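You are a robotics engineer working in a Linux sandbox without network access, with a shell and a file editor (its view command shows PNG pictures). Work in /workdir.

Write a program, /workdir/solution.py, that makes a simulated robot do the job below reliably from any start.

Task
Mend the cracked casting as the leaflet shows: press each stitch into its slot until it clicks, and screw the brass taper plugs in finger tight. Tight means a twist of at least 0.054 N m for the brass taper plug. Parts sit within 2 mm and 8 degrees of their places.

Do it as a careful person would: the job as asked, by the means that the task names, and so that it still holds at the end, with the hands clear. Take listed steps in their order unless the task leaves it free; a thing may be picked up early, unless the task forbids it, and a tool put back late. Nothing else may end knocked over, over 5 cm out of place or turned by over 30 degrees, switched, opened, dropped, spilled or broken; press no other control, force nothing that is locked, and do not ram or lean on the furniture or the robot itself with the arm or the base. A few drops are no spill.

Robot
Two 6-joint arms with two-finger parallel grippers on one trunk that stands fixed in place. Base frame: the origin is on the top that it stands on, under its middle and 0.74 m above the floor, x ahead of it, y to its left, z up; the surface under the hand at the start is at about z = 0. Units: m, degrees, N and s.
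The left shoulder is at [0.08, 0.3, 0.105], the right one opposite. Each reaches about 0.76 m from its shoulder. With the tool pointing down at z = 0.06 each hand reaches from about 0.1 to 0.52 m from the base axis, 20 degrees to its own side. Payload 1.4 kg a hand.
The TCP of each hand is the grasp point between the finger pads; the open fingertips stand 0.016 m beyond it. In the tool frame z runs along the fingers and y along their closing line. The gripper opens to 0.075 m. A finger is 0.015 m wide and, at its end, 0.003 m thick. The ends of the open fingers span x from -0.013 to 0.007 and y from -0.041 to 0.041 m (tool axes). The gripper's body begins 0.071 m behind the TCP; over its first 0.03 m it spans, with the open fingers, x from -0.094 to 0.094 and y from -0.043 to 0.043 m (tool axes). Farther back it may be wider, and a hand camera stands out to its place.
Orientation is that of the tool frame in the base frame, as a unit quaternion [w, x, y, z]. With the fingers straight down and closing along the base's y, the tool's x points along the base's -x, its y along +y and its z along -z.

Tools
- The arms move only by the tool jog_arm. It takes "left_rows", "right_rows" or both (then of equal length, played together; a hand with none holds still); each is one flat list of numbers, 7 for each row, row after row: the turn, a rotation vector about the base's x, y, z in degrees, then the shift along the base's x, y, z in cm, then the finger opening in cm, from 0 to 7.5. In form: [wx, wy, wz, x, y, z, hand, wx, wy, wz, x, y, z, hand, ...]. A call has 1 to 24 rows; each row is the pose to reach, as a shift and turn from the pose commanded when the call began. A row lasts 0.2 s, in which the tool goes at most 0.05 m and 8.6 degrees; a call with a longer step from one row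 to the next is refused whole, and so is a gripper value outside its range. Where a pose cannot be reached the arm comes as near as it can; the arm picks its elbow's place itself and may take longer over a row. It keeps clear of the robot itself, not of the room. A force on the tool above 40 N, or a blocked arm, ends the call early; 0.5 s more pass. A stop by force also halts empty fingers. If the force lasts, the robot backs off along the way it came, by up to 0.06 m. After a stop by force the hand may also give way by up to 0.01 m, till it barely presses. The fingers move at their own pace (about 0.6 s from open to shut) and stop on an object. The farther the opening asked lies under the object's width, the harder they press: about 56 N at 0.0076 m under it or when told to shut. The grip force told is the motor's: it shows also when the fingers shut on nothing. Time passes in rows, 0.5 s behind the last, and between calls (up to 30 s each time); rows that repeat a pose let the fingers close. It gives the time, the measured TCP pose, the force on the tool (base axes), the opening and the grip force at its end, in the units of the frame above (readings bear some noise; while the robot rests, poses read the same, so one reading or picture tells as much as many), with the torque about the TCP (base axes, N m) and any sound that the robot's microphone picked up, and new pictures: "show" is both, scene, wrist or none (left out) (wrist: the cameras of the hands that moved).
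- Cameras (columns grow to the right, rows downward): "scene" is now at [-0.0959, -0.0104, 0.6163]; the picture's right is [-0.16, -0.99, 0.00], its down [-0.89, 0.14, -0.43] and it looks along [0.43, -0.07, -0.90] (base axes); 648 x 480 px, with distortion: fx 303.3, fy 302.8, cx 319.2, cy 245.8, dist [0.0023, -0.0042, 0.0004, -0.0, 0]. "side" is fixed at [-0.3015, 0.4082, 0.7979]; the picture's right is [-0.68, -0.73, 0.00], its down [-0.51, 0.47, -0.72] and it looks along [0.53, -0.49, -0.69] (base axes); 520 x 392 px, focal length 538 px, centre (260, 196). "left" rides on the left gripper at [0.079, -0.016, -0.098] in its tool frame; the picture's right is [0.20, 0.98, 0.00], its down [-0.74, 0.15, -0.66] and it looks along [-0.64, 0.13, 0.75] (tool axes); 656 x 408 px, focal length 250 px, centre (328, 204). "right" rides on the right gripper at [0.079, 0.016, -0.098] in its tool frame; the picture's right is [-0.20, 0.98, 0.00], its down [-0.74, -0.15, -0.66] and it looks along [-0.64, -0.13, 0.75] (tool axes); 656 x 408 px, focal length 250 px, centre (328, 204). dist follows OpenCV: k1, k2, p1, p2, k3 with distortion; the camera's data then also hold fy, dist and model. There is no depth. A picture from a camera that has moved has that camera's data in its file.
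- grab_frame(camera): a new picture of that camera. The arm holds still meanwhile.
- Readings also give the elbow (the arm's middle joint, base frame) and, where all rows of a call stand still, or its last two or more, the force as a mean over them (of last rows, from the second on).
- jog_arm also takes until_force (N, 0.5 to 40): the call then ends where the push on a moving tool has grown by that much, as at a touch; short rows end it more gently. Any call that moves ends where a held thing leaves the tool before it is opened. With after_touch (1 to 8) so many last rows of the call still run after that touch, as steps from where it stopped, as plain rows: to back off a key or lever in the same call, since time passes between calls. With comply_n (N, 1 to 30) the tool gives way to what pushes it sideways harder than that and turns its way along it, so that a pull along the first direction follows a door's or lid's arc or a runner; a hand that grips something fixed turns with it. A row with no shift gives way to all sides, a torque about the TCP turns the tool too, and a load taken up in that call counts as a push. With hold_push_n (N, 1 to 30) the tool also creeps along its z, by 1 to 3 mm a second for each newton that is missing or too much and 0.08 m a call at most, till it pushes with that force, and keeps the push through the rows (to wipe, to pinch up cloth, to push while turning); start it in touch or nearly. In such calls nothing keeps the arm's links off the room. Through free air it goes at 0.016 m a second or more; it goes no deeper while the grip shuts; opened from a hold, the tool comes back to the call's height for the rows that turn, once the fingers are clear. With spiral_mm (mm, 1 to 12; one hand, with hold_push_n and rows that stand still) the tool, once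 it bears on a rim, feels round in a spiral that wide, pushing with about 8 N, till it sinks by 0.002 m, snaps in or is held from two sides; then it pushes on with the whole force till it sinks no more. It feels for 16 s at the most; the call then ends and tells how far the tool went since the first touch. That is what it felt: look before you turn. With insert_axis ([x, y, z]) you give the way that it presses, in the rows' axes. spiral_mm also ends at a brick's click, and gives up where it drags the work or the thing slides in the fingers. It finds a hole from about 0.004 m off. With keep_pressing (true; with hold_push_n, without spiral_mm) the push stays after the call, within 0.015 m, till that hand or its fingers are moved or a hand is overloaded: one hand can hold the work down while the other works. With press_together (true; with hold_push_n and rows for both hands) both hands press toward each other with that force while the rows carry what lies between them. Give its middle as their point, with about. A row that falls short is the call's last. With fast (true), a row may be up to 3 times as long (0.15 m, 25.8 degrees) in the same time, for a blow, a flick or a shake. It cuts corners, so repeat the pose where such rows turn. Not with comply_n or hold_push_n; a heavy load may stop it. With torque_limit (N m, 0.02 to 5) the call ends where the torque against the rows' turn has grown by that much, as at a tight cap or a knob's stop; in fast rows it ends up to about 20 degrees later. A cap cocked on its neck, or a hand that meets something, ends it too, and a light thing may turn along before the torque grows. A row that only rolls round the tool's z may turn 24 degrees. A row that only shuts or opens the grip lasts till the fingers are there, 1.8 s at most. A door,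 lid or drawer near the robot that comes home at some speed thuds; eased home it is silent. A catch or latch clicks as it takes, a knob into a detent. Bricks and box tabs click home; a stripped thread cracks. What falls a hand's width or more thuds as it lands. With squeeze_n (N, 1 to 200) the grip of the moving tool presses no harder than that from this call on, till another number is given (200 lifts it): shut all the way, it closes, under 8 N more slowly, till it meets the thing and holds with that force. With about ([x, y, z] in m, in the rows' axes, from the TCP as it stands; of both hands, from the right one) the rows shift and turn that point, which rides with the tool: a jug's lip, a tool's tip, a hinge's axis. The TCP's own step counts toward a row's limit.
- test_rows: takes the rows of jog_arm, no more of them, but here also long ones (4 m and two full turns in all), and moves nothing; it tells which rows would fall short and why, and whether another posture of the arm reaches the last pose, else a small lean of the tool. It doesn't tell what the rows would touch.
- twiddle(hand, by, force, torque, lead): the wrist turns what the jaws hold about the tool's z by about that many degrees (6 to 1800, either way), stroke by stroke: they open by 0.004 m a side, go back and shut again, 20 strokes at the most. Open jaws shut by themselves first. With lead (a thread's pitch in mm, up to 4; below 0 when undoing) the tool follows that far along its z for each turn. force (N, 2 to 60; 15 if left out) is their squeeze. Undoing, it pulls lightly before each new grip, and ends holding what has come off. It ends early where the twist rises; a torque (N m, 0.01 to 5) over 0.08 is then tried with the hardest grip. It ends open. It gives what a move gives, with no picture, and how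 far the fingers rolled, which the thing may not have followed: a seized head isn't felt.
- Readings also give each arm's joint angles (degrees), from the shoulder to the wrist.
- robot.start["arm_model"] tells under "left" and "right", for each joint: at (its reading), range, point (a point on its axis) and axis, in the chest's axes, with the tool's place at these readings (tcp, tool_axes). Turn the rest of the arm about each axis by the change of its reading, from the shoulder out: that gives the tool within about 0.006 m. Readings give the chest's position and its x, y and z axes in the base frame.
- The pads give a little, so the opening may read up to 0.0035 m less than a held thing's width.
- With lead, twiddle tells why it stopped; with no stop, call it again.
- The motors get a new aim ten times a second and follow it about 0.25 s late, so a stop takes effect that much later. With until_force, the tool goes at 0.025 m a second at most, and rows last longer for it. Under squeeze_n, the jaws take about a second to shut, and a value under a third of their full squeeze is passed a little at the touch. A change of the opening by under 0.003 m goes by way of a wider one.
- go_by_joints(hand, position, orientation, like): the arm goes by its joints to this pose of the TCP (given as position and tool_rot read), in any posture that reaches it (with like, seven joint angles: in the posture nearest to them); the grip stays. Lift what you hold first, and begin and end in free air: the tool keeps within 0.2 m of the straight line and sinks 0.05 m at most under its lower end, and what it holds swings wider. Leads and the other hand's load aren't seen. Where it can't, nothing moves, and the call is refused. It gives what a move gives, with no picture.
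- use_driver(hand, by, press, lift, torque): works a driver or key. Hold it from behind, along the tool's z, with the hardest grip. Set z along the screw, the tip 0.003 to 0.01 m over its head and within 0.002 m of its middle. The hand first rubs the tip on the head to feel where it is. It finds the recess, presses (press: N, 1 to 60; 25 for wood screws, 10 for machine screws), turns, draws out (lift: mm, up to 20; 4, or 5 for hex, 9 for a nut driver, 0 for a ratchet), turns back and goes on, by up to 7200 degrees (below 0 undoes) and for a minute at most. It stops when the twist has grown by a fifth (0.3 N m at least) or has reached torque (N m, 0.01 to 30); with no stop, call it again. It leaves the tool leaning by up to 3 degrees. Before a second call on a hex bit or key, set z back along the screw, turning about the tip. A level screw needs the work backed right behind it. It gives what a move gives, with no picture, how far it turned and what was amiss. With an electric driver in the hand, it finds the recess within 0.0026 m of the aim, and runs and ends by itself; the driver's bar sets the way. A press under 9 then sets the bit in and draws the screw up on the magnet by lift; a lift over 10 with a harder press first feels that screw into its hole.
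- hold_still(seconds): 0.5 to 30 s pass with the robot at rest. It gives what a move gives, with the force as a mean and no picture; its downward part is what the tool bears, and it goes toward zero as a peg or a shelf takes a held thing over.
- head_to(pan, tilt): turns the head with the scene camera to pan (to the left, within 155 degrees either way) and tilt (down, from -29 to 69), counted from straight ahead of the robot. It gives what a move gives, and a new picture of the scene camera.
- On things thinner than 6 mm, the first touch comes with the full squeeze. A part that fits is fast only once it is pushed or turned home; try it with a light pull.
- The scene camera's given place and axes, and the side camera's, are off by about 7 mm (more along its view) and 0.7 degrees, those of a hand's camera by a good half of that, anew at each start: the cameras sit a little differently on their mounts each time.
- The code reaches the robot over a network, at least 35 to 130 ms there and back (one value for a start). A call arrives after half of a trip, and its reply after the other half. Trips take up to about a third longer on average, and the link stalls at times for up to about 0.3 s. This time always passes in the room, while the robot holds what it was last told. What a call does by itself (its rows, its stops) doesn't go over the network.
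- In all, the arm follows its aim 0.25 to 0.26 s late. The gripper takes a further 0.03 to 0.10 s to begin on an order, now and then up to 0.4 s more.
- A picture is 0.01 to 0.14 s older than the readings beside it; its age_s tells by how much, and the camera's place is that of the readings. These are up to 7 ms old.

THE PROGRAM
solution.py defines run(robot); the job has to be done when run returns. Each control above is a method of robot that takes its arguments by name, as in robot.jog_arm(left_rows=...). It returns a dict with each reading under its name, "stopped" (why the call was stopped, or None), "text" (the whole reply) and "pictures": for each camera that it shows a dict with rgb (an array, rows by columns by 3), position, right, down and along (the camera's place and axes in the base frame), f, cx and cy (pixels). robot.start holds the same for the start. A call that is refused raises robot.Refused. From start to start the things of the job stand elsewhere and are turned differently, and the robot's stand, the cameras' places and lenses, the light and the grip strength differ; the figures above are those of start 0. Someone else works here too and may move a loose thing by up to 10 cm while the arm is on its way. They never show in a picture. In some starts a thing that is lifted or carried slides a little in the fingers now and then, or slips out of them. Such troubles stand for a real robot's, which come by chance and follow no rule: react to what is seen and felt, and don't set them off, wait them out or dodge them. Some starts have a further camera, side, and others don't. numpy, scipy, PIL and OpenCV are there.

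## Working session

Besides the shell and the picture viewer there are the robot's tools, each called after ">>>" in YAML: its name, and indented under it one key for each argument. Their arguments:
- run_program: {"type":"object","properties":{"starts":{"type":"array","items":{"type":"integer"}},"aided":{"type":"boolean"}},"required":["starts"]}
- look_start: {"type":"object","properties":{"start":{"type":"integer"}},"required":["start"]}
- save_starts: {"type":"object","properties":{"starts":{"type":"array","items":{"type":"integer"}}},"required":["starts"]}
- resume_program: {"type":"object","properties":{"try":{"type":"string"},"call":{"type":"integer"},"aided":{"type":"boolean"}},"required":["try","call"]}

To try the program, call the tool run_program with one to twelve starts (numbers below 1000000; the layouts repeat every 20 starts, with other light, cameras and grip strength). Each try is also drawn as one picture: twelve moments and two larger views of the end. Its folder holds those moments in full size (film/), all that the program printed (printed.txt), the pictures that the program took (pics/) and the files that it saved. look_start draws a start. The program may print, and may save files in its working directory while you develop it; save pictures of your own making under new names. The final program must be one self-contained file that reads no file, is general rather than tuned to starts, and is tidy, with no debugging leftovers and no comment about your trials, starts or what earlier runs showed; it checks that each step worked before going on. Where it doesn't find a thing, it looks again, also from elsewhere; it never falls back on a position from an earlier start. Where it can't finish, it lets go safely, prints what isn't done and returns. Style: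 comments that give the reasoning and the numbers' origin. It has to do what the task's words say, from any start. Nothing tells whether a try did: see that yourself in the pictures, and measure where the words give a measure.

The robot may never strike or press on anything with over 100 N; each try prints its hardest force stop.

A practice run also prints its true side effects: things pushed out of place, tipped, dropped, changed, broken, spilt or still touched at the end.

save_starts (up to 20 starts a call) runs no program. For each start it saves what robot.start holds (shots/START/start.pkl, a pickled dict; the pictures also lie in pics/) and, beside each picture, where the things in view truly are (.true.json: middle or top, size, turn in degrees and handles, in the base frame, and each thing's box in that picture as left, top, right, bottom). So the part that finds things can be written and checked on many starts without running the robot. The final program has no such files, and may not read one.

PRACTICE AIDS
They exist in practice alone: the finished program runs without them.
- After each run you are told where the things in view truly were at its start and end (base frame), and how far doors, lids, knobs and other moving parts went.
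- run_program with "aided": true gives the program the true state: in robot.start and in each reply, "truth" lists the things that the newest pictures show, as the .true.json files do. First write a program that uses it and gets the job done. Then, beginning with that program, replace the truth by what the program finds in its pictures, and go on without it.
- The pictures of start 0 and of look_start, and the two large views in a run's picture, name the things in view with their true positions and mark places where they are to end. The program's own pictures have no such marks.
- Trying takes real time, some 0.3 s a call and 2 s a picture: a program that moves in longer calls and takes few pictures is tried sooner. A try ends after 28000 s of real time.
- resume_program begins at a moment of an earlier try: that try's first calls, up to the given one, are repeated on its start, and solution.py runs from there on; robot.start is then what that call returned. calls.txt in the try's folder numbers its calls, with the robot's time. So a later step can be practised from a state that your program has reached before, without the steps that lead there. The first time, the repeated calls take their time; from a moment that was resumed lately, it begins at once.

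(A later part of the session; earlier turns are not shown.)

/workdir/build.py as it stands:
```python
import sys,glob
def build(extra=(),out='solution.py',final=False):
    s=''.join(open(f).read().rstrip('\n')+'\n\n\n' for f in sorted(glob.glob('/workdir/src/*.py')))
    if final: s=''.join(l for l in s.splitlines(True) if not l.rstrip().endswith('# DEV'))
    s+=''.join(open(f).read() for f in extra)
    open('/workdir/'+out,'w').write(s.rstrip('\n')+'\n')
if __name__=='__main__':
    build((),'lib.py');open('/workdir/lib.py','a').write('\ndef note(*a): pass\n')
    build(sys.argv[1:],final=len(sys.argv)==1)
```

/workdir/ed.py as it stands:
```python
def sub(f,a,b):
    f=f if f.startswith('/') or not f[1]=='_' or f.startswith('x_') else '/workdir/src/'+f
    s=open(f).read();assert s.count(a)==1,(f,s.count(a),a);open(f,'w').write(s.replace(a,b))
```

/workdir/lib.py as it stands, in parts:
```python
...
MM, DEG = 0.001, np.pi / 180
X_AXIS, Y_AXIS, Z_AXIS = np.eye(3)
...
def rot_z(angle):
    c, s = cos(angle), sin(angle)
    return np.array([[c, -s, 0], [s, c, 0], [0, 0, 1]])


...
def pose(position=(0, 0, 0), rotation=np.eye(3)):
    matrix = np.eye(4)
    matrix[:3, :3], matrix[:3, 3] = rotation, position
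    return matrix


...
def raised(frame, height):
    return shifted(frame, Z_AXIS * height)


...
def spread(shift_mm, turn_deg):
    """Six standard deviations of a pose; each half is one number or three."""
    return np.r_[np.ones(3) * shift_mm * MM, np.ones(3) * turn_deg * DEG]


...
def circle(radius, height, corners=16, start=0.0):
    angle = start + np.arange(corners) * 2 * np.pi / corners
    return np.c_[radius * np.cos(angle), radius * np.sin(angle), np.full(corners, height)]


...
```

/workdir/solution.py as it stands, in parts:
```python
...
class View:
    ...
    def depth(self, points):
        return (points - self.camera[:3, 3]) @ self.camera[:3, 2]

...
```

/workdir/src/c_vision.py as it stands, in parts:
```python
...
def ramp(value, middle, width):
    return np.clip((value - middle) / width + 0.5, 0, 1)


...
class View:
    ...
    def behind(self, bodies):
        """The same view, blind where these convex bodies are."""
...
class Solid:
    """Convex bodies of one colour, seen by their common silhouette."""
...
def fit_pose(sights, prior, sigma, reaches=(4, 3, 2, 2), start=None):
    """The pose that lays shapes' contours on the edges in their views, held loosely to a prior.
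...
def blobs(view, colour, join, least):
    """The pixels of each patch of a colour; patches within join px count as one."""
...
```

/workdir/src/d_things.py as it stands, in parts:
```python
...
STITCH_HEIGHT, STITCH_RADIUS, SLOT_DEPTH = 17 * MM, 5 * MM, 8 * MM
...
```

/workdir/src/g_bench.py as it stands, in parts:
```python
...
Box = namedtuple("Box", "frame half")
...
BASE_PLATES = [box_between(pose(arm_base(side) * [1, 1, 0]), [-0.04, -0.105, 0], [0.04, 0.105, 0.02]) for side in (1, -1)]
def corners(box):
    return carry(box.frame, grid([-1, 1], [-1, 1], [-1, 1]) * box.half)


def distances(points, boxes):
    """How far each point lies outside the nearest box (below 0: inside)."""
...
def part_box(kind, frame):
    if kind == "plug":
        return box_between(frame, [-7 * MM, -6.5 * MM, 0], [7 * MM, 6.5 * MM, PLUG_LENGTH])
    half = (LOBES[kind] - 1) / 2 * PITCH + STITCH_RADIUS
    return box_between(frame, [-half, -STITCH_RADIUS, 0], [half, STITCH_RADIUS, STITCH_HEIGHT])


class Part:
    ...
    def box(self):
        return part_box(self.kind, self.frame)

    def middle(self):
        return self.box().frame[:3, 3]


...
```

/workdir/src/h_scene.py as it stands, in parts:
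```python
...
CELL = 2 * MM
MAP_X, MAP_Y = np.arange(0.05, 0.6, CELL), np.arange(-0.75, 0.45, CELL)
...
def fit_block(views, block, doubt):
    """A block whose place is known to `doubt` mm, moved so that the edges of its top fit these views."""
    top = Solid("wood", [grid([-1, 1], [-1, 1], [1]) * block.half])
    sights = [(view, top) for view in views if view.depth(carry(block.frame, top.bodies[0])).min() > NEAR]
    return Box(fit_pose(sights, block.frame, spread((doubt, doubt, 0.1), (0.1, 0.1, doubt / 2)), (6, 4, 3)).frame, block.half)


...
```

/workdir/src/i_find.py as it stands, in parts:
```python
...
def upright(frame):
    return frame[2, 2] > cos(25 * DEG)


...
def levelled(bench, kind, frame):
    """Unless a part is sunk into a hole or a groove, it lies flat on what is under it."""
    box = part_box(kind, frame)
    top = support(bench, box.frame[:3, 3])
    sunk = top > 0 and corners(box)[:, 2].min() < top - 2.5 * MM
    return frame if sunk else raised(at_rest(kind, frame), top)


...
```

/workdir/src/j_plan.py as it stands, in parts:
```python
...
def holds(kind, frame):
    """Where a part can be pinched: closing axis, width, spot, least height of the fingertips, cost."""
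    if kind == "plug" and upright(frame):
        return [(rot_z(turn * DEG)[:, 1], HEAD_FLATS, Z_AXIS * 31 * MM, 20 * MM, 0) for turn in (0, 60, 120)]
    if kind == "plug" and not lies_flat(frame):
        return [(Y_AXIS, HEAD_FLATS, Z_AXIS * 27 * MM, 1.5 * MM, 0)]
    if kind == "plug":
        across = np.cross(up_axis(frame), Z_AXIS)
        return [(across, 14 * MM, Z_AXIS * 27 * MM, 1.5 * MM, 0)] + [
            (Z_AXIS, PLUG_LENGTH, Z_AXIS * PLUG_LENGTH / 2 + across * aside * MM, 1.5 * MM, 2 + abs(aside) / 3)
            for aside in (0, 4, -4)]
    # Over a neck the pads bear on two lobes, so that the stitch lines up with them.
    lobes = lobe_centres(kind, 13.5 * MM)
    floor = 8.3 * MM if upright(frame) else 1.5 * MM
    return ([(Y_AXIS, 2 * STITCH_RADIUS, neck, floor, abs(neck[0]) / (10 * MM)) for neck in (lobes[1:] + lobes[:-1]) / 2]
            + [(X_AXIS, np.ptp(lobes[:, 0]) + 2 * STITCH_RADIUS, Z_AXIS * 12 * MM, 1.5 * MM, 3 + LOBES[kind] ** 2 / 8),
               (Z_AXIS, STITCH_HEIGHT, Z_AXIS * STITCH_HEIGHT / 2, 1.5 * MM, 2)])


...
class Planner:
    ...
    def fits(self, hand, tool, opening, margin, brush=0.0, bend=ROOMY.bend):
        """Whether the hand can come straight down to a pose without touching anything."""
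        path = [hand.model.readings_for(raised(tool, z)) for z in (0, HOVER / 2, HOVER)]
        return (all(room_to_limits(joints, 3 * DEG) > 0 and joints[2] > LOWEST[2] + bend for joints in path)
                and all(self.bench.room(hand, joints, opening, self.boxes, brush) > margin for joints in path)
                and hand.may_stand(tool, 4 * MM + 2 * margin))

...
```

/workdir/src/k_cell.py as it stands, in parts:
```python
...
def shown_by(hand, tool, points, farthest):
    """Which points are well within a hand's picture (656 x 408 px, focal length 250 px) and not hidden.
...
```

```bash
cd /workdir; F='s/np.float64\(([0-9.]+)\)/\1/g; s/stopped in row ([0-9]+) \(([a-z]+) hand\): the (force|torque).*(got|one)/\3 \1/; s/ +/ /g'; awk '/DUMP fill7/,/DUMP fill8/' runs/036_start65/notes.txt | grep -E "MOVE|stroke|foot|LANDED|torque" | sed -E "$F" | cut -c1-150; echo; awk '/DUMP fill6/,/DUMP fill7/' runs/036_start68/notes.txt | grep -E "MOVE|stroke|foot|LANDED|torque" | sed -E "$F" | cut -c1-150; echo; awk '/DUMP fill7/,/DUMP fill8/' runs/036_start68/notes.txt | grep -E "MOVE|stroke|foot|LANDED|torque" | sed -E "$F" | cut -c1-150 | tail -9
```

```text
 1022 MOVE 7 plug right insert 8.0 [ 232.1 -554.7 42.8 0. 0. 0.8] [ 284.7 -187.8 66.8 0. 0. 13.5]
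 1058 LANDED 0 lead [ 1.5 1. -0. 0. 0. -0. ] at [-0.1 0.1 -1.3 0. 0.3 -0.2] tips 24.6
 1062 stroke 0 77.0 22.5 [0.21, -0.18, 0.03]
 1066 foot 0.92 20.0 21.8 28 39 | me [ 285.2 -187.5 39.8] true [ 281. -187. 40.] y80 t0
 1078 stroke 1 180.0 21.8 [0.1, -0.04, -0.01]
 1092 stroke 2 180.0 21.1 [-0.02, -0.05, 0.07]
 1106 stroke 3 180.0 20.3 [0.06, -0.02, 0.02]
 1120 stroke 4 180.0 19.6 [0.14, -0.03, 0.03]
 1124 foot 0.92 17.0 18.9 32 41 | me [ 285.1 -187.6 36.9] true [ 281. -187. 37.] y87 t0
 1135 stroke 5 180.0 18.9 [0.08, -0.12, 0.05]
 1149 stroke 6 180.0 18.2 [0.12, -0.12, 0.03]
 1164 stroke 7 180.0 17.4 [0.09, -0.02, 0.03]
 1178 stroke 8 180.0 16.7 [0.11, 0.04, 0.03]
 1181 foot 0.93 15.0 15.9 33 42 | me [ 285.1 -187.6 33.9] true [ 281. -187. 34.] y87 t0
 1193 stroke 9 180.0 15.9 [0.11, -0.06, 0.02]
 1207 stroke 10 180.0 15.2 [0.07, -0.07, 0.03]
 1222 stroke 11 180.0 14.4 [0.18, -0.09, 0.04]
 1234 reply torque 20
 1234 stroke 12 120.6 13.7 [-0.11, 0.03, 0.02]
 1238 foot 0.91 12.0 13.2 37 42 | me [ 285.1 -187.6 31.2] true [ 281. -187. 31.] y150 t0
 1243 reply torque 4
 1243 stroke 13 7.8 13.2 [-0.04, -0.12, 0.03]
 1247 foot 0.92 12.0 13.3 39 42 | me [ 285.1 -187.6 31.3] true [ 281. -187. 31.] y150 t0

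 717 MOVE 6 plug right insert 8.0 [ 459.4 -455.8 42.8 -0. 0. 52. ] [ 340.3 -246.2 66.8 0. 0. 11.6]
 754 LANDED 0 lead [-0.8 -0.8 0. 0. 0. -0. ] at [-0.8 -0.2 -1.9 -1.9 1. -0.1] tips 24.7
 757 stroke 0 90.8 22.5 [-0.03, 0.02, 0.02]
 763 foot 0.93 21.0 21.9 36 44 | me [ 340.8 -246.2 39.9] true [ 340. -245. 40.] y44 t0
 775 stroke 1 180.0 21.9 [0.03, -0.15, 0.02]
 790 stroke 2 180.0 21.2 [-0.14, -0.05, 0.04]
 806 stroke 3 180.0 20.4 [-0.06, -0.06, 0.03]
 821 stroke 4 180.0 19.7 [0.05, -0.03, 0.04]
 826 foot 0.91 18.0 19.0 34 41 | me [ 340.8 -246.1 37. ] true [ 340. -245. 37.] y70 t0
 838 stroke 5 180.0 19.0 [-0.01, 0.01, 0.02]
 853 stroke 6 180.0 18.2 [0.11, 0.0, 0.03]
 868 stroke 7 180.0 17.5 [0.0, 0.02, 0.01]
 883 stroke 8 180.0 16.7 [0.09, -0.08, 0.03]
 887 foot 0.93 15.0 15.9 32 40 | me [ 340.8 -246.1 33.9] true [ 340. -245. 34.] y72 t0
 900 stroke 9 180.0 15.9 [0.06, 0.02, 0.02]
 914 stroke 10 180.0 15.1 [-0.01, -0.01, 0.01]
 928 stroke 11 180.0 14.4 [0.05, -0.13, 0.03]
 940 reply torque 20
 940 stroke 12 122.1 13.6 [-0.03, 0.04, -0.01]
 944 foot 0.90 13.0 13.2 32 37 | me [ 340.9 -246. 31.2] true [ 340. -245. 31.] y133 t0
 950 reply torque 4
 950 stroke 13 9.3 13.2 [-0.01, -0.05, -0.01]
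 955 foot 0.90 12.0 13.1 33 39 | me [ 340.9 -246. 31.1] true [ 340. -245. 31.] y133 t0

 1136 stroke 9 180.0 15.6 [-0.05, -0.06, 0.02]
 1151 stroke 10 180.0 14.8 [0.05, -0.13, 0.01]
 1165 stroke 11 180.0 14.1 [0.1, 0.04, 0.05]
 1177 reply torque 14
 1177 stroke 12 84.7 13.3 [-0.08, -0.06, -0.02]
 1181 foot 0.91 13.0 13.3 32 39 | me [ 331.9 -288.3 31.3] true [ 331. -287. 31.] y161 t0
 1188 reply torque 4
 1188 stroke 13 10.2 13.3 [-0.04, -0.06, 0.0]
 1193 foot 0.91 12.0 13.2 30 38 | me [ 331.9 -288.2 31.2] true [ 331. -287. 31.] y161 t0
```

```bash
cd /workdir; python3 - <<'EOF'
p='/workdir/src/a_base.py';s=open(p).read()
if not s.startswith('"""'):
    s='''"""Mend a cracked casting: press five stitches into their slots, then screw in five taper plugs.

The slots and holes leave a quarter of a millimetre of play, while the arms' readings are off by
millimetres and degrees. So the casting serves as a calibration target: whenever a hand's camera
sees it, a model of that arm's errors is corrected, and all poses are kept in the casting's terms.

1. The head's camera finds the casting and the tall things; each arm calibrates itself on the casting.
2. The hands' cameras survey the bench until the whole kit is accounted for.
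3. For each place, in the leaflet's order, a planner picks a part and a grasp. A part that lies on its
   side, or out of the working arm's reach, is first stood up or passed on by way of the table.
4. The part is stood on the casting to measure it, and entered. A stitch is pressed until it clicks;
   a plug is turned stroke by stroke until the twist stops the hand at full depth.

A step that fails raises Trouble: the hand is freed, the part is looked for anew, and planning goes on.
Lengths are in metres and angles in radians, unless a comment says otherwise; a pose is a 4 x 4 matrix.
"""

'''+s
    open(p,'w').write(s)
EOF
python3 build.py; wc -l solution.py; python3 -m pyflakes solution.py 2>&1 | head; awk 'length>125' solution.py | wc -l; awk 'length>125 {print FILENAME":"FNR": "length}' solution.py | head -30; grep -n "note(\|DEV\|true_of\|open(" solution.py | head; python3 - <<'EOF'
import ast,re
s=open('/workdir/solution.py').read();t=ast.parse(s)
names=set()
for n in ast.walk(t):
    if isinstance(n,(ast.FunctionDef,ast.ClassDef)): names.add(n.name)
for n in t.body:
    if isinstance(n,ast.Assign):
        for x in ast.walk(n.targets[0]):
            if isinstance(x,ast.Name): names.add(x.id)
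    if isinstance(n,(ast.Import,ast.ImportFrom)):
        for a in n.names: names.add(a.asname or a.name)
print([n for n in names if len(re.findall(r'\b'+n+r'\b',s))<2])
EOF
```

```text
2195 solution.py
python3.13: No module named pyflakes
6
solution.py:1069: 127
solution.py:1079: 126
solution.py:1152: 126
solution.py:1217: 128
solution.py:1397: 129
solution.py:1714: 127
[]
```

```bash
cd /workdir; grep -nE '^.{121,}$' src/*.py | grep -v "# DEV" | cut -c1-175
```

```text
src/c_vision.py:29:    masks = {name: ramp(hue, low, 3) * (1 - ramp(hue, high, 3)) * ramp(saturation, least, least) * ramp(value, 0.12, 0.08)
src/d_things.py:45:    return Solid("steel", [np.concatenate([circle(STITCH_RADIUS, z) + end for end in ends for z in (0, STITCH_HEIGHT)])])
src/g_bench.py:11:BASE_PLATES = [box_between(pose(arm_base(side) * [1, 1, 0]), [-0.04, -0.105, 0], [0.04, 0.105, 0.02]) for side in (1, -1)]
src/h_scene.py:94:        frame = pose([MAP_X[0] + row * CELL, MAP_Y[0] + column * CELL, size[2] / 2], rot_z((90 * (wide > deep) - angle) * DEG))
src/h_scene.py:104:    return Box(fit_pose(sights, block.frame, spread((doubt, doubt, 0.1), (0.1, 0.1, doubt / 2)), (6, 4, 3)).frame, block.half)
src/i_find.py:63:    for pixels in blobs(view, colour, {"steel": 0, "brass": 2, "yellow": 5}.get(colour, 9), 150 if colour == "steel" else 25):
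src/i_find.py:128:    own, steel = (np.sort([score for score, _, shape in sights if (shape.colour == "steel") == bare]) for bare in (False, True))
src/i_find.py:153:    views = [view.behind([corners(box) for box in BASE_PLATES + [part.box() for part in bench.parts]]) for view in views]
src/j_plan.py:47:    return ([(Y_AXIS, 2 * STITCH_RADIUS, neck, floor, abs(neck[0]) / (10 * MM)) for neck in (lobes[1:] + lobes[:-1]) / 2]
src/j_plan.py:128:        if any(name == hand.name and (np.abs(offset(tool, failed)) < spread(6, 10)).all() for name, failed in self.bench.failed):
src/j_plan.py:156:            options = [frame for frame in options if self.fits(hand, raised(frame, -ENTERED) @ grasp.tool, 19 * MM, 2 * MM)
src/k_cell.py:146:        for hand, azimuth, radius, turn in product(self.hands, range(-75, 91, 15), (0.22, 0.3, 0.38), range(-105, 106, 35)):
src/k_cell.py:152:                options.append((hand, tool, shown_by(hand, tool, spots, 0.34)[:, None] & (direction[:, None] == np.arange(6))))
src/l_job.py:61:        part.frame = levelled(bench, part.kind, raised(frame, part.middle()[2] - part_box(part.kind, frame).frame[2, 3]))
src/l_job.py:62:        bench.blocks = [fit_block([whole], block, 2) if distances(corners(part.box()), [block]).min() < 20 * MM else block
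```

```bash
cd /workdir; cat > p4.py <<'EOF'
from ed import sub
sub('c_vision.py','''    masks = {name: ramp(hue, low, 3) * (1 - ramp(hue, high, 3)) * ramp(saturation, least, least) * ramp(value, 0.12, 0.08)
''','''    lit = ramp(value, 0.12, 0.08)
    masks = {name: ramp(hue, low, 3) * (1 - ramp(hue, high, 3)) * ramp(saturation, least, least) * lit
''')
sub('d_things.py','''    return Solid("steel", [np.concatenate([circle(STITCH_RADIUS, z) + end for end in ends for z in (0, STITCH_HEIGHT)])])
''','''    rings = [circle(STITCH_RADIUS, z) + end for end in ends for z in (0, STITCH_HEIGHT)]
    return Solid("steel", [np.concatenate(rings)])
''')
sub('g_bench.py','''[0.04, 0.105, 0.02]) for side in (1, -1)]''','''[0.04, 0.105, 0.02])
               for side in (1, -1)]''')
sub('h_scene.py','''        frame = pose([MAP_X[0] + row * CELL, MAP_Y[0] + column * CELL, size[2] / 2], rot_z((90 * (wide > deep) - angle) * DEG))
''','''        frame = pose([MAP_X[0] + row * CELL, MAP_Y[0] + column * CELL, size[2] / 2],
                     rot_z((90 * (wide > deep) - angle) * DEG))
''')
sub('h_scene.py','''    return Box(fit_pose(sights, block.frame, spread((doubt, doubt, 0.1), (0.1, 0.1, doubt / 2)), (6, 4, 3)).frame, block.half)
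''','''    sigma = spread((doubt, doubt, 0.1), (0.1, 0.1, doubt / 2))
    return Box(fit_pose(sights, block.frame, sigma, (6, 4, 3)).frame, block.half)
''')
sub('i_find.py','''    for pixels in blobs(view, colour, {"steel": 0, "brass": 2, "yellow": 5}.get(colour, 9), 150 if colour == "steel" else 25):
''','''    join = {"steel": 0, "brass": 2, "yellow": 5}.get(colour, 9)  # px: a stitch's discs make one patch
    for pixels in blobs(view, colour, join, 150 if colour == "steel" else 25):
''')
sub('i_find.py','''== bare]) for bare in (False, True))''','''== bare])
                  for bare in (False, True))''')
sub('i_find.py','''    views = [view.behind([corners(box) for box in BASE_PLATES + [part.box() for part in bench.parts]]) for view in views]
''','''    known = [corners(box) for box in BASE_PLATES + [part.box() for part in bench.parts]]
    views = [view.behind(known) for view in views]
''')
sub('j_plan.py','''    floor = 8.3 * MM if upright(frame) else 1.5 * MM
    return ([(Y_AXIS, 2 * STITCH_RADIUS, neck, floor, abs(neck[0]) / (10 * MM)) for neck in (lobes[1:] + lobes[:-1]) / 2]
''','''    necks, floor = (lobes[1:] + lobes[:-1]) / 2, 8.3 * MM if upright(frame) else 1.5 * MM
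    return ([(Y_AXIS, 2 * STITCH_RADIUS, neck, floor, abs(neck[0]) / (10 * MM)) for neck in necks]
''')
sub('j_plan.py','''.all() for name, failed in self.bench.failed):''','''.all()
               for name, failed in self.bench.failed):''')
sub('j_plan.py','''            options = [frame for frame in options if self.fits(hand, raised''','''            options = [frame for frame in options
                       if self.fits(hand, raised''')
sub('k_cell.py','''        for hand, azimuth, radius, turn in product(self.hands, range(-75, 91, 15), (0.22, 0.3, 0.38), range(-105, 106, 35)):
''','''        azimuths, radii, turns = range(-75, 91, 15), (0.22, 0.3, 0.38), range(-105, 106, 35)
        for hand, azimuth, radius, turn in product(self.hands, azimuths, radii, turns):
''')
sub('k_cell.py','''                options.append((hand, tool, shown_by(hand, tool, spots, 0.34)[:, None] & (direction[:, None] == np.arange(6))))
''','''                shown = shown_by(hand, tool, spots, 0.34)[:, None] & (direction[:, None] == np.arange(6))
                options.append((hand, tool, shown))
''')
sub('l_job.py','''        part.frame = levelled(bench, part.kind, raised(frame, part.middle()[2] - part_box(part.kind, frame).frame[2, 3]))
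        bench.blocks = [fit_block([whole], block, 2) if distances(corners(part.box()), [block]).min() < 20 * MM else block
                        for block in bench.blocks]
''','''        error = part_box(part.kind, frame).frame[2, 3] - part.middle()[2]
        part.frame = levelled(bench, part.kind, raised(frame, -error))
        for k, block in enumerate(bench.blocks):
            if distances(corners(part.box()), [block]).min() < 20 * MM:
                bench.blocks[k] = fit_block([whole], block, 2)
''')
EOF
python3 p4.py; grep -nE '^.{121,}$' src/*.py | grep -v "# DEV" | cut -c1-175; python3 build.py x_dev.py; python3 t54.py 036_start41 036_start65 036_start57 036_start68; python3 t25.py 036_start65 | cut -c1-200
```

```text
036_start41 16v 10: p0.82 s0.81 p0.80 p0.79 p0.79 s0.79 l0.77 p0.76 m0.71 m0.68
036_start65 12v 10: l0.85 m0.83 s0.83 p0.81 p0.81 p0.79 p0.79 p0.81 s0.76 m0.68
036_start57 12v 10: s0.82 s0.82 p0.78 p0.78 l0.76 p0.74 p0.74 p0.72 m0.67 m0.66
036_start68 16v 10: p0.86 p0.84 l0.84 p0.82 m0.80 p0.79 p0.75 s0.74 s0.64 m0.64
036_start65 10 l:ry29 | m:ry15 | m:ry0t | s:ry30 | s:ry29 | p:ry0 | p:rx0 | p:ry0 | p:ry0 | p:ry0 | 
```

>>> run_program:
  starts: [60,62,63,64,70,72,73,74,76,78]
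  aided: true

```text
start 60: the program ran to its end; ended at 2153 s after 2480 calls; force stops 0; side effects: none; picture: runs/039_start60/film.png
truly, at the start (base frame, m): long stitch middle [0.337, 0.109, 0.009], turned 74.0 degrees; brass taper plug middle [0.334, -0.074, 0.018], turned -69.0 degrees; medium stitch middle [0.127, 0.045, 0.009], turned 54.0 degrees; brass taper plug middle [0.345, -0.296, 0.018], turned 179.0 degrees; medium stitch middle [0.197, -0.04, 0.009], turned -113.0 degrees; brass taper plug middle [0.327, -0.477, 0.018], turned 16.0 degrees; short stitch middle [0.259, 0.193, 0.009], turned -168.0 degrees; brass taper plug middle [0.161, -0.255, 0.006], turned 3.0 degrees; short stitch middle [0.184, 0.214, 0.009], turned -42.0 degrees; brass taper plug middle [0.125, -0.222, 0.018], turned -97.0 degrees; leaflet middle [0.514, -0.246, 0.133], turned -91.0 degrees; yellow plug middle [0.285, 0.337, 0.006], turned 179.0 degrees; winding tester middle [0.41, 0.455, 0.055], turned -90.0 degrees; black plug middle [0.253, 0.281, 0.006], turned 179.0 degrees; blue plug middle [0.221, 0.337, 0.006], turned 179.0 degrees; drilled block middle [0.24, -0.42, 0.011], turned -90.0 degrees
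truly, at the end (base frame, m): long stitch middle [0.244, -0.082, 0.025], turned -90.0 degrees; brass taper plug middle [0.231, -0.187, 0.031], turned -76.0 degrees; medium stitch middle [0.246, -0.124, 0.025], turned -90.0 degrees; brass taper plug middle [0.248, -0.103, 0.031], turned 165.0 degrees; medium stitch middle [0.234, -0.166, 0.025], turned 90.0 degrees; brass taper plug middle [0.24, -0.145, 0.031], turned 46.0 degrees; short stitch middle [0.248, -0.25, 0.025], turned 90.0 degrees; brass taper plug middle [0.251, -0.271, 0.031], turned 104.0 degrees; short stitch middle [0.235, -0.208, 0.025], turned -90.0 degrees; brass taper plug middle [0.242, -0.229, 0.031], turned 44.0 degrees; drilled block middle [0.24, -0.42, 0.011], turned -90.0 degrees; red plug middle [0.157, 0.337, 0.006], turned 179.0 degrees; blue plug middle [0.221, 0.337, 0.006], turned 179.0 degrees; grey plug middle [0.125, 0.281, 0.006], turned 179.0 degrees; brown plug middle [0.189, 0.281, 0.006], turned 179.0 degrees; yellow plug middle [0.285, 0.337, 0.006], turned 179.0 degrees
At a medium part, the fingers met something on the way down; trying another way.
All five stitches clicked home, and all five plugs are tight.

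start 62: the program ran to its end; ended at 1718 s after 964 calls; force stops 0; side effects: none; picture: runs/039_start62/film.png
truly, at the start (base frame, m): long stitch middle [0.246, -0.004, 0.009], turned 118.0 degrees; brass taper plug middle [0.464, -0.244, 0.018], turned -133.0 degrees; medium stitch middle [0.414, 0.053, 0.009], turned 54.0 degrees; brass taper plug middle [0.424, -0.227, 0.018], turned 32.0 degrees; medium stitch middle [0.205, 0.157, 0.009], turned 171.0 degrees; brass taper plug middle [0.268, -0.366, 0.006], turned -151.0 degrees; short stitch middle [0.446, -0.001, 0.009], turned 124.0 degrees; brass taper plug middle [0.242, -0.415, 0.018], turned -92.0 degrees; short stitch middle [0.425, 0.172, 0.009], turned 82.0 degrees; brass taper plug middle [0.271, -0.393, 0.018], turned 151.0 degrees; black plug middle [0.353, 0.331, 0.006], turned 179.0 degrees; yellow plug middle [0.385, 0.387, 0.006], turned 179.0 degrees; brown plug middle [0.289, 0.331, 0.006], turned 179.0 degrees; blue plug middle [0.321, 0.387, 0.006], turned 179.0 degrees; red plug middle [0.257, 0.387, 0.006], turned 179.0 degrees; drilled block middle [0.216, -0.282, 0.011], turned -77.0 degrees
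truly, at the end (base frame, m): long stitch middle [0.344, -0.032, 0.025], turned 90.0 degrees; brass taper plug middle [0.348, -0.053, 0.031], turned -136.0 degrees; medium stitch middle [0.334, -0.116, 0.025], turned -90.0 degrees; brass taper plug middle [0.342, -0.179, 0.031], turned 34.0 degrees; medium stitch middle [0.346, -0.074, 0.025], turned 90.0 degrees; brass taper plug middle [0.351, -0.221, 0.031], turned 44.0 degrees; short stitch middle [0.335, -0.158, 0.025], turned 89.0 degrees; brass taper plug middle [0.34, -0.095, 0.031], turned -76.0 degrees; short stitch middle [0.348, -0.2, 0.025], turned -90.0 degrees; brass taper plug middle [0.331, -0.137, 0.031], turned 104.0 degrees; red plug middle [0.257, 0.387, 0.006], turned 179.0 degrees; grey plug middle [0.225, 0.331, 0.006], turned 179.0 degrees; blue plug middle [0.321, 0.387, 0.006], turned 179.0 degrees; drilled block middle [0.216, -0.282, 0.011], turned -77.0 degrees; brown plug middle [0.289, 0.331, 0.006], turned 179.0 degrees; yellow plug middle [0.385, 0.387, 0.006], turned 179.0 degrees
All five stitches clicked home, and all five plugs are tight.

start 63: the program ran to its end; ended at 1742 s after 1292 calls; force stops 0; side effects: none; picture: runs/039_start63/film.png
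truly, at the start (base frame, m): long stitch middle [0.326, 0.274, 0.009], turned -130.0 degrees; brass taper plug middle [0.35, -0.195, 0.018], turned 178.0 degrees; medium stitch middle [0.139, 0.202, 0.009], turned 31.0 degrees; brass taper plug middle [0.124, -0.336, 0.018], turned 40.0 degrees; medium stitch middle [0.127, 0.114, 0.009], turned 8.0 degrees; brass taper plug middle [0.129, -0.123, 0.018], turned 42.0 degrees; short stitch middle [0.192, 0.064, 0.009], turned -86.0 degrees; brass taper plug middle [0.129, -0.011, 0.018], turned 56.0 degrees; short stitch middle [0.349, 0.181, 0.009], turned 80.0 degrees; brass taper plug middle [0.337, -0.319, 0.018], turned -68.0 degrees; drilled block middle [0.24, -0.32, 0.011], turned -90.0 degrees; black plug middle [0.253, 0.381, 0.006], turned 179.0 degrees; leaflet middle [0.529, -0.14, 0.133], turned -96.0 degrees; yellow plug middle [0.285, 0.437, 0.006], turned 179.0 degrees; grooved block middle [0.24, 0.18, 0.01], turned -90.0 degrees; brown plug middle [0.189, 0.381, 0.006], turned 179.0 degrees
truly, at the end (base frame, m): long stitch middle [0.244, 0.018, 0.025], turned -90.0 degrees; brass taper plug middle [0.242, -0.129, 0.031], turned 166.0 degrees; medium stitch middle [0.234, -0.066, 0.025], turned -90.0 degrees; brass taper plug middle [0.251, -0.171, 0.031], turned 45.0 degrees; medium stitch middle [0.246, -0.024, 0.025], turned -90.0 degrees; brass taper plug middle [0.231, -0.087, 0.031], turned 46.0 degrees; short stitch middle [0.235, -0.108, 0.025], turned 90.0 degrees; brass taper plug middle [0.248, -0.003, 0.031], turned 17.0 degrees; short stitch middle [0.248, -0.15, 0.025], turned -91.0 degrees; brass taper plug middle [0.24, -0.045, 0.031], turned -75.0 degrees; blue plug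 middle [0.221, 0.437, 0.006], turned 179.0 degrees; brown plug middle [0.189, 0.381, 0.006], turned 179.0 degrees; yellow plug middle [0.285, 0.437, 0.006], turned 179.0 degrees; black plug middle [0.253, 0.381, 0.006], turned 179.0 degrees; yellow cloth middle [0.23, -0.766, 0.015], its own corners [[0.179, -0.763, 0.001], [0.183, -0.844, 0.001], [0.272, -0.78, 0.001], [0.232, -0.673, 0.001]], 25% lying open; drilled block middle [0.24, -0.32, 0.011], turned -90.0 degrees
All five stitches clicked home, and all five plugs are tight.

start 64: the program ran to its end; ended at 1688 s after 1345 calls; force stops 0; side effects: none; picture: runs/039_start64/film.png
truly, at the start (base frame, m): long stitch middle [0.173, -0.068, 0.009], turned -7.0 degrees; brass taper plug middle [0.205, -0.611, 0.018], turned -64.0 degrees; medium stitch middle [0.272, 0.132, 0.009], turned -149.0 degrees; brass taper plug middle [0.335, -0.237, 0.018], turned -174.0 degrees; medium stitch middle [0.185, 0.028, 0.009], turned 25.0 degrees; brass taper plug middle [0.341, -0.508, 0.018], turned -158.0 degrees; short stitch middle [0.36, -0.293, 0.009], turned -30.0 degrees; brass taper plug middle [0.242, -0.47, 0.029], turned -56.0 degrees; short stitch middle [0.324, 0.151, 0.009], turned 103.0 degrees; brass taper plug middle [0.16, -0.509, 0.018], turned -47.0 degrees; leaflet middle [0.523, -0.302, 0.133], turned -87.0 degrees; winding tester middle [0.41, 0.405, 0.055], turned -90.0 degrees; yellow plug middle [0.285, 0.287, 0.006], turned 179.0 degrees; black plug middle [0.253, 0.231, 0.006], turned 179.0 degrees; blue plug middle [0.221, 0.287, 0.006], turned 179.0 degrees; drilled block middle [0.266, -0.471, 0.011], turned -92.0 degrees
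truly, at the end (base frame, m): long stitch middle [0.244, -0.132, 0.025], turned -90.0 degrees; brass taper plug middle [0.242, -0.279, 0.031], turned -79.0 degrees; medium stitch middle [0.246, -0.174, 0.025], turned 90.0 degrees; brass taper plug middle [0.248, -0.153, 0.031], turned 161.0 degrees; medium stitch middle [0.234, -0.216, 0.025], turned -90.0 degrees; brass taper plug middle [0.231, -0.237, 0.031], turned 162.0 degrees; short stitch middle [0.235, -0.258, 0.025], turned -90.0 degrees; brass taper plug middle [0.251, -0.321, 0.031], turned -79.0 degrees; short stitch middle [0.248, -0.3, 0.025], turned -91.0 degrees; brass taper plug middle [0.24, -0.195, 0.031], turned -79.0 degrees; drilled block middle [0.266, -0.471, 0.011], turned -92.0 degrees; red plug middle [0.157, 0.287, 0.006], turned 179.0 degrees; blue plug middle [0.221, 0.287, 0.006], turned 179.0 degrees; electric motor middle [0.385, 0.67, 0.073], turned -90.0 degrees; grey plug middle [0.125, 0.231, 0.006], turned 179.0 degrees; yellow plug middle [0.285, 0.287, 0.006], turned 179.0 degrees
All five stitches clicked home, and all five plugs are tight.

start 70: the program ran to its end; ended at 1958 s after 1525 calls; force stops 0; side effects: none; picture: runs/039_start70/film.png
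truly, at the start (base frame, m): long stitch middle [0.131, -0.101, 0.009], turned 97.0 degrees; brass taper plug middle [0.223, -0.56, 0.018], turned 13.0 degrees; medium stitch middle [0.342, 0.085, 0.009], turned 2.0 degrees; brass taper plug middle [0.31, -0.344, 0.018], turned -50.0 degrees; medium stitch middle [0.37, 0.157, 0.005], turned -54.0 degrees; brass taper plug middle [0.336, -0.419, 0.006], turned 55.0 degrees; short stitch middle [0.14, -0.024, 0.009], turned -73.0 degrees; brass taper plug middle [0.144, -0.335, 0.018], turned -139.0 degrees; short stitch middle [0.134, -0.16, 0.009], turned -39.0 degrees; brass taper plug middle [0.173, -0.43, 0.006], turned 87.0 degrees; drilled block middle [0.259, -0.409, 0.011], turned -112.0 degrees; black plug middle [0.364, 0.195, 0.006], turned 149.0 degrees; yellow plug middle [0.285, 0.337, 0.006], turned 179.0 degrees; winding tester middle [0.41, 0.455, 0.055], turned -90.0 degrees; blue plug middle [0.221, 0.337, 0.006], turned 179.0 degrees; brown plug middle [0.189, 0.281, 0.006], turned 179.0 degrees
truly, at the end (base frame, m): long stitch middle [0.244, -0.082, 0.025], turned -90.0 degrees; brass taper plug middle [0.248, -0.103, 0.031], turned -20.0 degrees; medium stitch middle [0.246, -0.124, 0.025], turned -90.0 degrees; brass taper plug middle [0.24, -0.145, 0.031], turned -79.0 degrees; medium stitch middle [0.234, -0.166, 0.025], turned 89.0 degrees; brass taper plug middle [0.242, -0.229, 0.031], turned -138.0 degrees; short stitch middle [0.248, -0.25, 0.025], turned -90.0 degrees; brass taper plug middle [0.231, -0.187, 0.031], turned -138.0 degrees; short stitch middle [0.235, -0.208, 0.025], turned -90.0 degrees; brass taper plug middle [0.251, -0.271, 0.031], turned -19.0 degrees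; red plug middle [0.157, 0.337, 0.006], turned 179.0 degrees; drilled block middle [0.259, -0.409, 0.011], turned -112.0 degrees; blue plug middle [0.221, 0.337, 0.006], turned 179.0 degrees; grey plug middle [0.125, 0.281, 0.006], turned 179.0 degrees; yellow plug middle [0.285, 0.337, 0.006], turned 179.0 degrees; brown plug middle [0.189, 0.281, 0.006], turned 179.0 degrees
At a medium part, the fingers met something on the way down; trying another way.
All five stitches clicked home, and all five plugs are tight.

start 72: the program ran to its end; ended at 1727 s after 1001 calls; force stops 0; side effects: none; picture: runs/039_start72/film.png
truly, at the start (base frame, m): long stitch middle [0.248, 0.202, 0.009], turned 159.0 degrees; brass taper plug middle [0.415, -0.347, 0.018], turned 91.0 degrees; medium stitch middle [0.223, 0.048, 0.009], turned -41.0 degrees; brass taper plug middle [0.256, 0.001, 0.006], turned 17.0 degrees; medium stitch middle [0.446, -0.174, 0.009], turned -174.0 degrees; brass taper plug middle [0.258, -0.296, 0.018], turned 25.0 degrees; short stitch middle [0.341, 0.241, 0.009], turned 54.0 degrees; brass taper plug middle [0.425, -0.428, 0.018], turned 63.0 degrees; short stitch middle [0.46, -0.022, 0.009], turned -13.0 degrees; brass taper plug middle [0.278, -0.421, 0.018], turned 94.0 degrees; black plug middle [0.353, 0.331, 0.006], turned 179.0 degrees; yellow plug middle [0.385, 0.387, 0.006], turned 179.0 degrees; brown plug middle [0.289, 0.331, 0.006], turned 179.0 degrees; blue plug middle [0.321, 0.387, 0.006], turned 179.0 degrees; red plug middle [0.257, 0.387, 0.006], turned 179.0 degrees; grooved block middle [0.34, 0.13, 0.01], turned -90.0 degrees
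truly, at the end (base frame, m): long stitch middle [0.344, -0.032, 0.025], turned 90.0 degrees; brass taper plug middle [0.331, -0.137, 0.031], turned 100.0 degrees; medium stitch middle [0.334, -0.116, 0.025], turned -90.0 degrees; brass taper plug middle [0.351, -0.221, 0.031], turned 101.0 degrees; medium stitch middle [0.346, -0.074, 0.025], turned 90.0 degrees; brass taper plug middle [0.342, -0.179, 0.031], turned 42.0 degrees; short stitch middle [0.348, -0.2, 0.025], turned -91.0 degrees; brass taper plug middle [0.34, -0.095, 0.031], turned 102.0 degrees; short stitch middle [0.335, -0.158, 0.025], turned -91.0 degrees; brass taper plug middle [0.348, -0.053, 0.031], turned 41.0 degrees; red plug middle [0.257, 0.387, 0.006], turned 179.0 degrees; grey plug middle [0.225, 0.331, 0.006], turned 179.0 degrees; blue plug middle [0.321, 0.387, 0.006], turned 179.0 degrees; brown plug middle [0.289, 0.331, 0.006], turned 179.0 degrees; drilled block middle [0.212, -0.256, 0.011], turned -100.0 degrees; yellow plug middle [0.385, 0.387, 0.006], turned 179.0 degrees
Place 5: the short part is not where it was; trying again.
All five stitches clicked home, and all five plugs are tight.

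start 73: the program ran to its end; ended at 1700 s after 977 calls; force stops 0; side effects: none; picture: runs/039_start73/film.png
truly, at the start (base frame, m): long stitch middle [0.438, -0.152, 0.009], turned -144.0 degrees; brass taper plug middle [0.252, -0.241, 0.018], turned 88.0 degrees; medium stitch middle [0.413, -0.038, 0.009], turned 18.0 degrees; brass taper plug middle [0.31, -0.37, 0.018], turned -141.0 degrees; medium stitch middle [0.303, 0.183, 0.009], turned 53.0 degrees; brass taper plug middle [0.455, -0.35, 0.018], turned 56.0 degrees; short stitch middle [0.264, -0.039, 0.009], turned 73.0 degrees; brass taper plug middle [0.388, -0.592, 0.018], turned -137.0 degrees; short stitch middle [0.221, -0.076, 0.009], turned -70.0 degrees; brass taper plug middle [0.244, -0.576, 0.018], turned 38.0 degrees; yellow plug middle [0.385, 0.287, 0.006], turned 179.0 degrees; black plug middle [0.353, 0.231, 0.006], turned 179.0 degrees; blue plug middle [0.321, 0.287, 0.006], turned 179.0 degrees; brown plug middle [0.291, 0.251, 0.006], turned -148.0 degrees; winding tester middle [0.51, 0.405, 0.055], turned -90.0 degrees; red plug middle [0.257, 0.287, 0.006], turned 179.0 degrees
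truly, at the end (base frame, m): long stitch middle [0.344, -0.132, 0.025], turned 90.0 degrees; brass taper plug middle [0.331, -0.237, 0.031], turned 90.0 degrees; medium stitch middle [0.346, -0.174, 0.025], turned -90.0 degrees; brass taper plug middle [0.348, -0.153, 0.031], turned 165.0 degrees; medium stitch middle [0.334, -0.216, 0.025], turned -90.0 degrees; brass taper plug middle [0.34, -0.195, 0.031], turned -15.0 degrees; short stitch middle [0.335, -0.258, 0.025], turned -90.0 degrees; brass taper plug middle [0.351, -0.321, 0.031], turned 165.0 degrees; short stitch middle [0.348, -0.3, 0.025], turned -90.0 degrees; brass taper plug middle [0.342, -0.279, 0.031], turned 45.0 degrees; red plug middle [0.257, 0.287, 0.006], turned 179.0 degrees; drilled block middle [0.402, -0.511, 0.011], turned -91.0 degrees; grey plug middle [0.225, 0.231, 0.006], turned 179.0 degrees; blue plug middle [0.321, 0.287, 0.006], turned 179.0 degrees; brown plug middle [0.291, 0.251, 0.006], turned -148.0 degrees; yellow plug middle [0.385, 0.287, 0.006], turned 179.0 degrees
All five stitches clicked home, and all five plugs are tight.

start 74: the program ran to its end; ended at 1702 s after 1034 calls; force stops 0; side effects: none; picture: runs/039_start74/film.png
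truly, at the start (base frame, m): long stitch middle [0.244, 0.102, 0.009], turned 101.0 degrees; brass taper plug middle [0.223, -0.36, 0.018], turned -44.0 degrees; medium stitch middle [0.357, 0.166, 0.009], turned -143.0 degrees; brass taper plug middle [0.285, -0.509, 0.018], turned 95.0 degrees; medium stitch middle [0.264, 0.028, 0.009], turned 162.0 degrees; brass taper plug middle [0.452, -0.33, 0.018], turned 17.0 degrees; short stitch middle [0.248, -0.066, 0.009], turned -112.0 degrees; brass taper plug middle [0.331, -0.235, 0.031], turned 15.0 degrees; short stitch middle [0.436, -0.138, 0.009], turned -134.0 degrees; brass taper plug middle [0.255, -0.444, 0.006], turned 67.0 degrees; yellow plug middle [0.385, 0.287, 0.006], turned 179.0 degrees; black plug middle [0.353, 0.231, 0.006], turned 179.0 degrees; blue plug middle [0.321, 0.287, 0.006], turned 179.0 degrees; winding tester middle [0.51, 0.405, 0.055], turned -90.0 degrees; brown plug middle [0.289, 0.231, 0.006], turned 179.0 degrees; red plug middle [0.257, 0.287, 0.006], turned 179.0 degrees
truly, at the end (base frame, m): long stitch middle [0.344, -0.132, 0.025], turned 90.0 degrees; brass taper plug middle [0.348, -0.153, 0.031], turned -79.0 degrees; medium stitch middle [0.334, -0.216, 0.025], turned 90.0 degrees; brass taper plug middle [0.342, -0.279, 0.031], turned 102.0 degrees; medium stitch middle [0.346, -0.174, 0.025], turned 90.0 degrees; brass taper plug middle [0.331, -0.237, 0.031], turned -78.0 degrees; short stitch middle [0.335, -0.258, 0.025], turned 90.0 degrees; brass taper plug middle [0.34, -0.195, 0.031], turned -19.0 degrees; short stitch middle [0.348, -0.3, 0.025], turned -91.0 degrees; brass taper plug middle [0.351, -0.321, 0.031], turned -19.0 degrees; drilled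 block middle [0.32, -0.442, 0.011], turned -70.0 degrees; red plug middle [0.257, 0.287, 0.006], turned 179.0 degrees; grey plug middle [0.225, 0.231, 0.006], turned 179.0 degrees; blue plug middle [0.321, 0.287, 0.006], turned 179.0 degrees; brown plug middle [0.289, 0.231, 0.006], turned 179.0 degrees; yellow plug middle [0.385, 0.287, 0.006], turned 179.0 degrees
All five stitches clicked home, and all five plugs are tight.

start 76: the program ran to its end; ended at 1793 s after 991 calls; force stops 0; side effects: none; picture: runs/039_start76/film.png
truly, at the start (base frame, m): long stitch middle [0.402, 0.085, 0.009], turned 163.0 degrees; brass taper plug middle [0.168, -0.191, 0.018], turned 107.0 degrees; medium stitch middle [0.175, 0.029, 0.009], turned 28.0 degrees; brass taper plug middle [0.367, -0.514, 0.018], turned -68.0 degrees; medium stitch middle [0.261, 0.202, 0.009], turned -94.0 degrees; brass taper plug middle [0.4, -0.341, 0.018], turned 87.0 degrees; short stitch middle [0.413, 0.01, 0.009], turned 38.0 degrees; brass taper plug middle [0.251, -0.532, 0.018], turned 57.0 degrees; short stitch middle [0.372, 0.015, 0.009], turned -38.0 degrees; brass taper plug middle [0.371, -0.28, 0.018], turned 114.0 degrees; yellow plug middle [0.335, 0.337, 0.006], turned 179.0 degrees; black plug middle [0.303, 0.281, 0.006], turned 179.0 degrees; winding tester middle [0.46, 0.455, 0.055], turned -90.0 degrees; blue plug middle [0.271, 0.337, 0.006], turned 179.0 degrees; drilled block middle [0.29, -0.42, 0.011], turned -90.0 degrees; brown plug middle [0.239, 0.281, 0.006], turned 179.0 degrees
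truly, at the end (base frame, m): long stitch middle [0.294, -0.082, 0.025], turned 90.0 degrees; brass taper plug middle [0.298, -0.103, 0.031], turned 104.0 degrees; medium stitch middle [0.296, -0.124, 0.025], turned -90.0 degrees; brass taper plug middle [0.29, -0.145, 0.031], turned -77.0 degrees; medium stitch middle [0.284, -0.166, 0.025], turned 90.0 degrees; brass taper plug middle [0.281, -0.187, 0.031], turned 43.0 degrees; short stitch middle [0.285, -0.208, 0.025], turned -90.0 degrees; brass taper plug middle [0.292, -0.229, 0.031], turned 43.0 degrees; short stitch middle [0.298, -0.25, 0.025], turned -90.0 degrees; brass taper plug middle [0.301, -0.271, 0.031], turned 104.0 degrees; drilled block middle [0.29, -0.42, 0.011], turned -90.0 degrees; red plug middle [0.207, 0.337, 0.006], turned 179.0 degrees; blue plug middle [0.271, 0.337, 0.006], turned 179.0 degrees; grey plug middle [0.175, 0.281, 0.006], turned 179.0 degrees; brown plug middle [0.239, 0.281, 0.006], turned 179.0 degrees; yellow plug middle [0.335, 0.337, 0.006], turned 179.0 degrees
Place 1: the right hand did not arrive (the held thing left the tool); trying again.
All five stitches clicked home, and all five plugs are tight.

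start 78: the program ran to its end; ended at 1902 s after 1164 calls; force stops 0; side effects: none; picture: runs/039_start78/film.png
truly, at the start (base frame, m): long stitch middle [0.348, 0.224, 0.009], turned -165.0 degrees; brass taper plug middle [0.4, -0.464, 0.018], turned 113.0 degrees; medium stitch middle [0.369, 0.014, 0.009], turned -57.0 degrees; brass taper plug middle [0.221, -0.431, 0.018], turned 46.0 degrees; medium stitch middle [0.206, 0.039, 0.009], turned 138.0 degrees; brass taper plug middle [0.354, -0.404, 0.018], turned 115.0 degrees; short stitch middle [0.224, 0.123, 0.015], turned -113.0 degrees; brass taper plug middle [0.208, -0.49, 0.018], turned 81.0 degrees; short stitch middle [0.296, 0.204, 0.009], turned 146.0 degrees; brass taper plug middle [0.192, -0.229, 0.018], turned 94.0 degrees; yellow plug middle [0.335, 0.337, 0.006], turned 179.0 degrees; black plug middle [0.303, 0.281, 0.006], turned 179.0 degrees; blue plug middle [0.271, 0.337, 0.006], turned 179.0 degrees; winding tester middle [0.46, 0.455, 0.055], turned -90.0 degrees; brown plug middle [0.239, 0.281, 0.006], turned 179.0 degrees; drilled block middle [0.29, -0.42, 0.011], turned -90.0 degrees
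truly, at the end (base frame, m): long stitch middle [0.294, -0.082, 0.025], turned 90.0 degrees; brass taper plug middle [0.29, -0.145, 0.031], turned 105.0 degrees; medium stitch middle [0.296, -0.124, 0.025], turned -90.0 degrees; brass taper plug middle [0.301, -0.271, 0.031], turned 45.0 degrees; medium stitch middle [0.284, -0.166, 0.025], turned 90.0 degrees; brass taper plug middle [0.292, -0.229, 0.031], turned 104.0 degrees; short stitch middle [0.298, -0.25, 0.025], turned 90.0 degrees; brass taper plug middle [0.281, -0.187, 0.031], turned 105.0 degrees; short stitch middle [0.285, -0.208, 0.025], turned 90.0 degrees; brass taper plug middle [0.298, -0.103, 0.031], turned 104.0 degrees; drilled block middle [0.29, -0.42, 0.011], turned -90.0 degrees; red plug middle [0.207, 0.337, 0.006], turned 179.0 degrees; blue plug middle [0.271, 0.337, 0.006], turned 179.0 degrees; grey plug middle [0.175, 0.281, 0.006], turned 179.0 degrees; brown plug middle [0.239, 0.281, 0.006], turned 179.0 degrees; yellow plug middle [0.335, 0.337, 0.006], turned 179.0 degrees
All five stitches clicked home, and all five plugs are tight.
```

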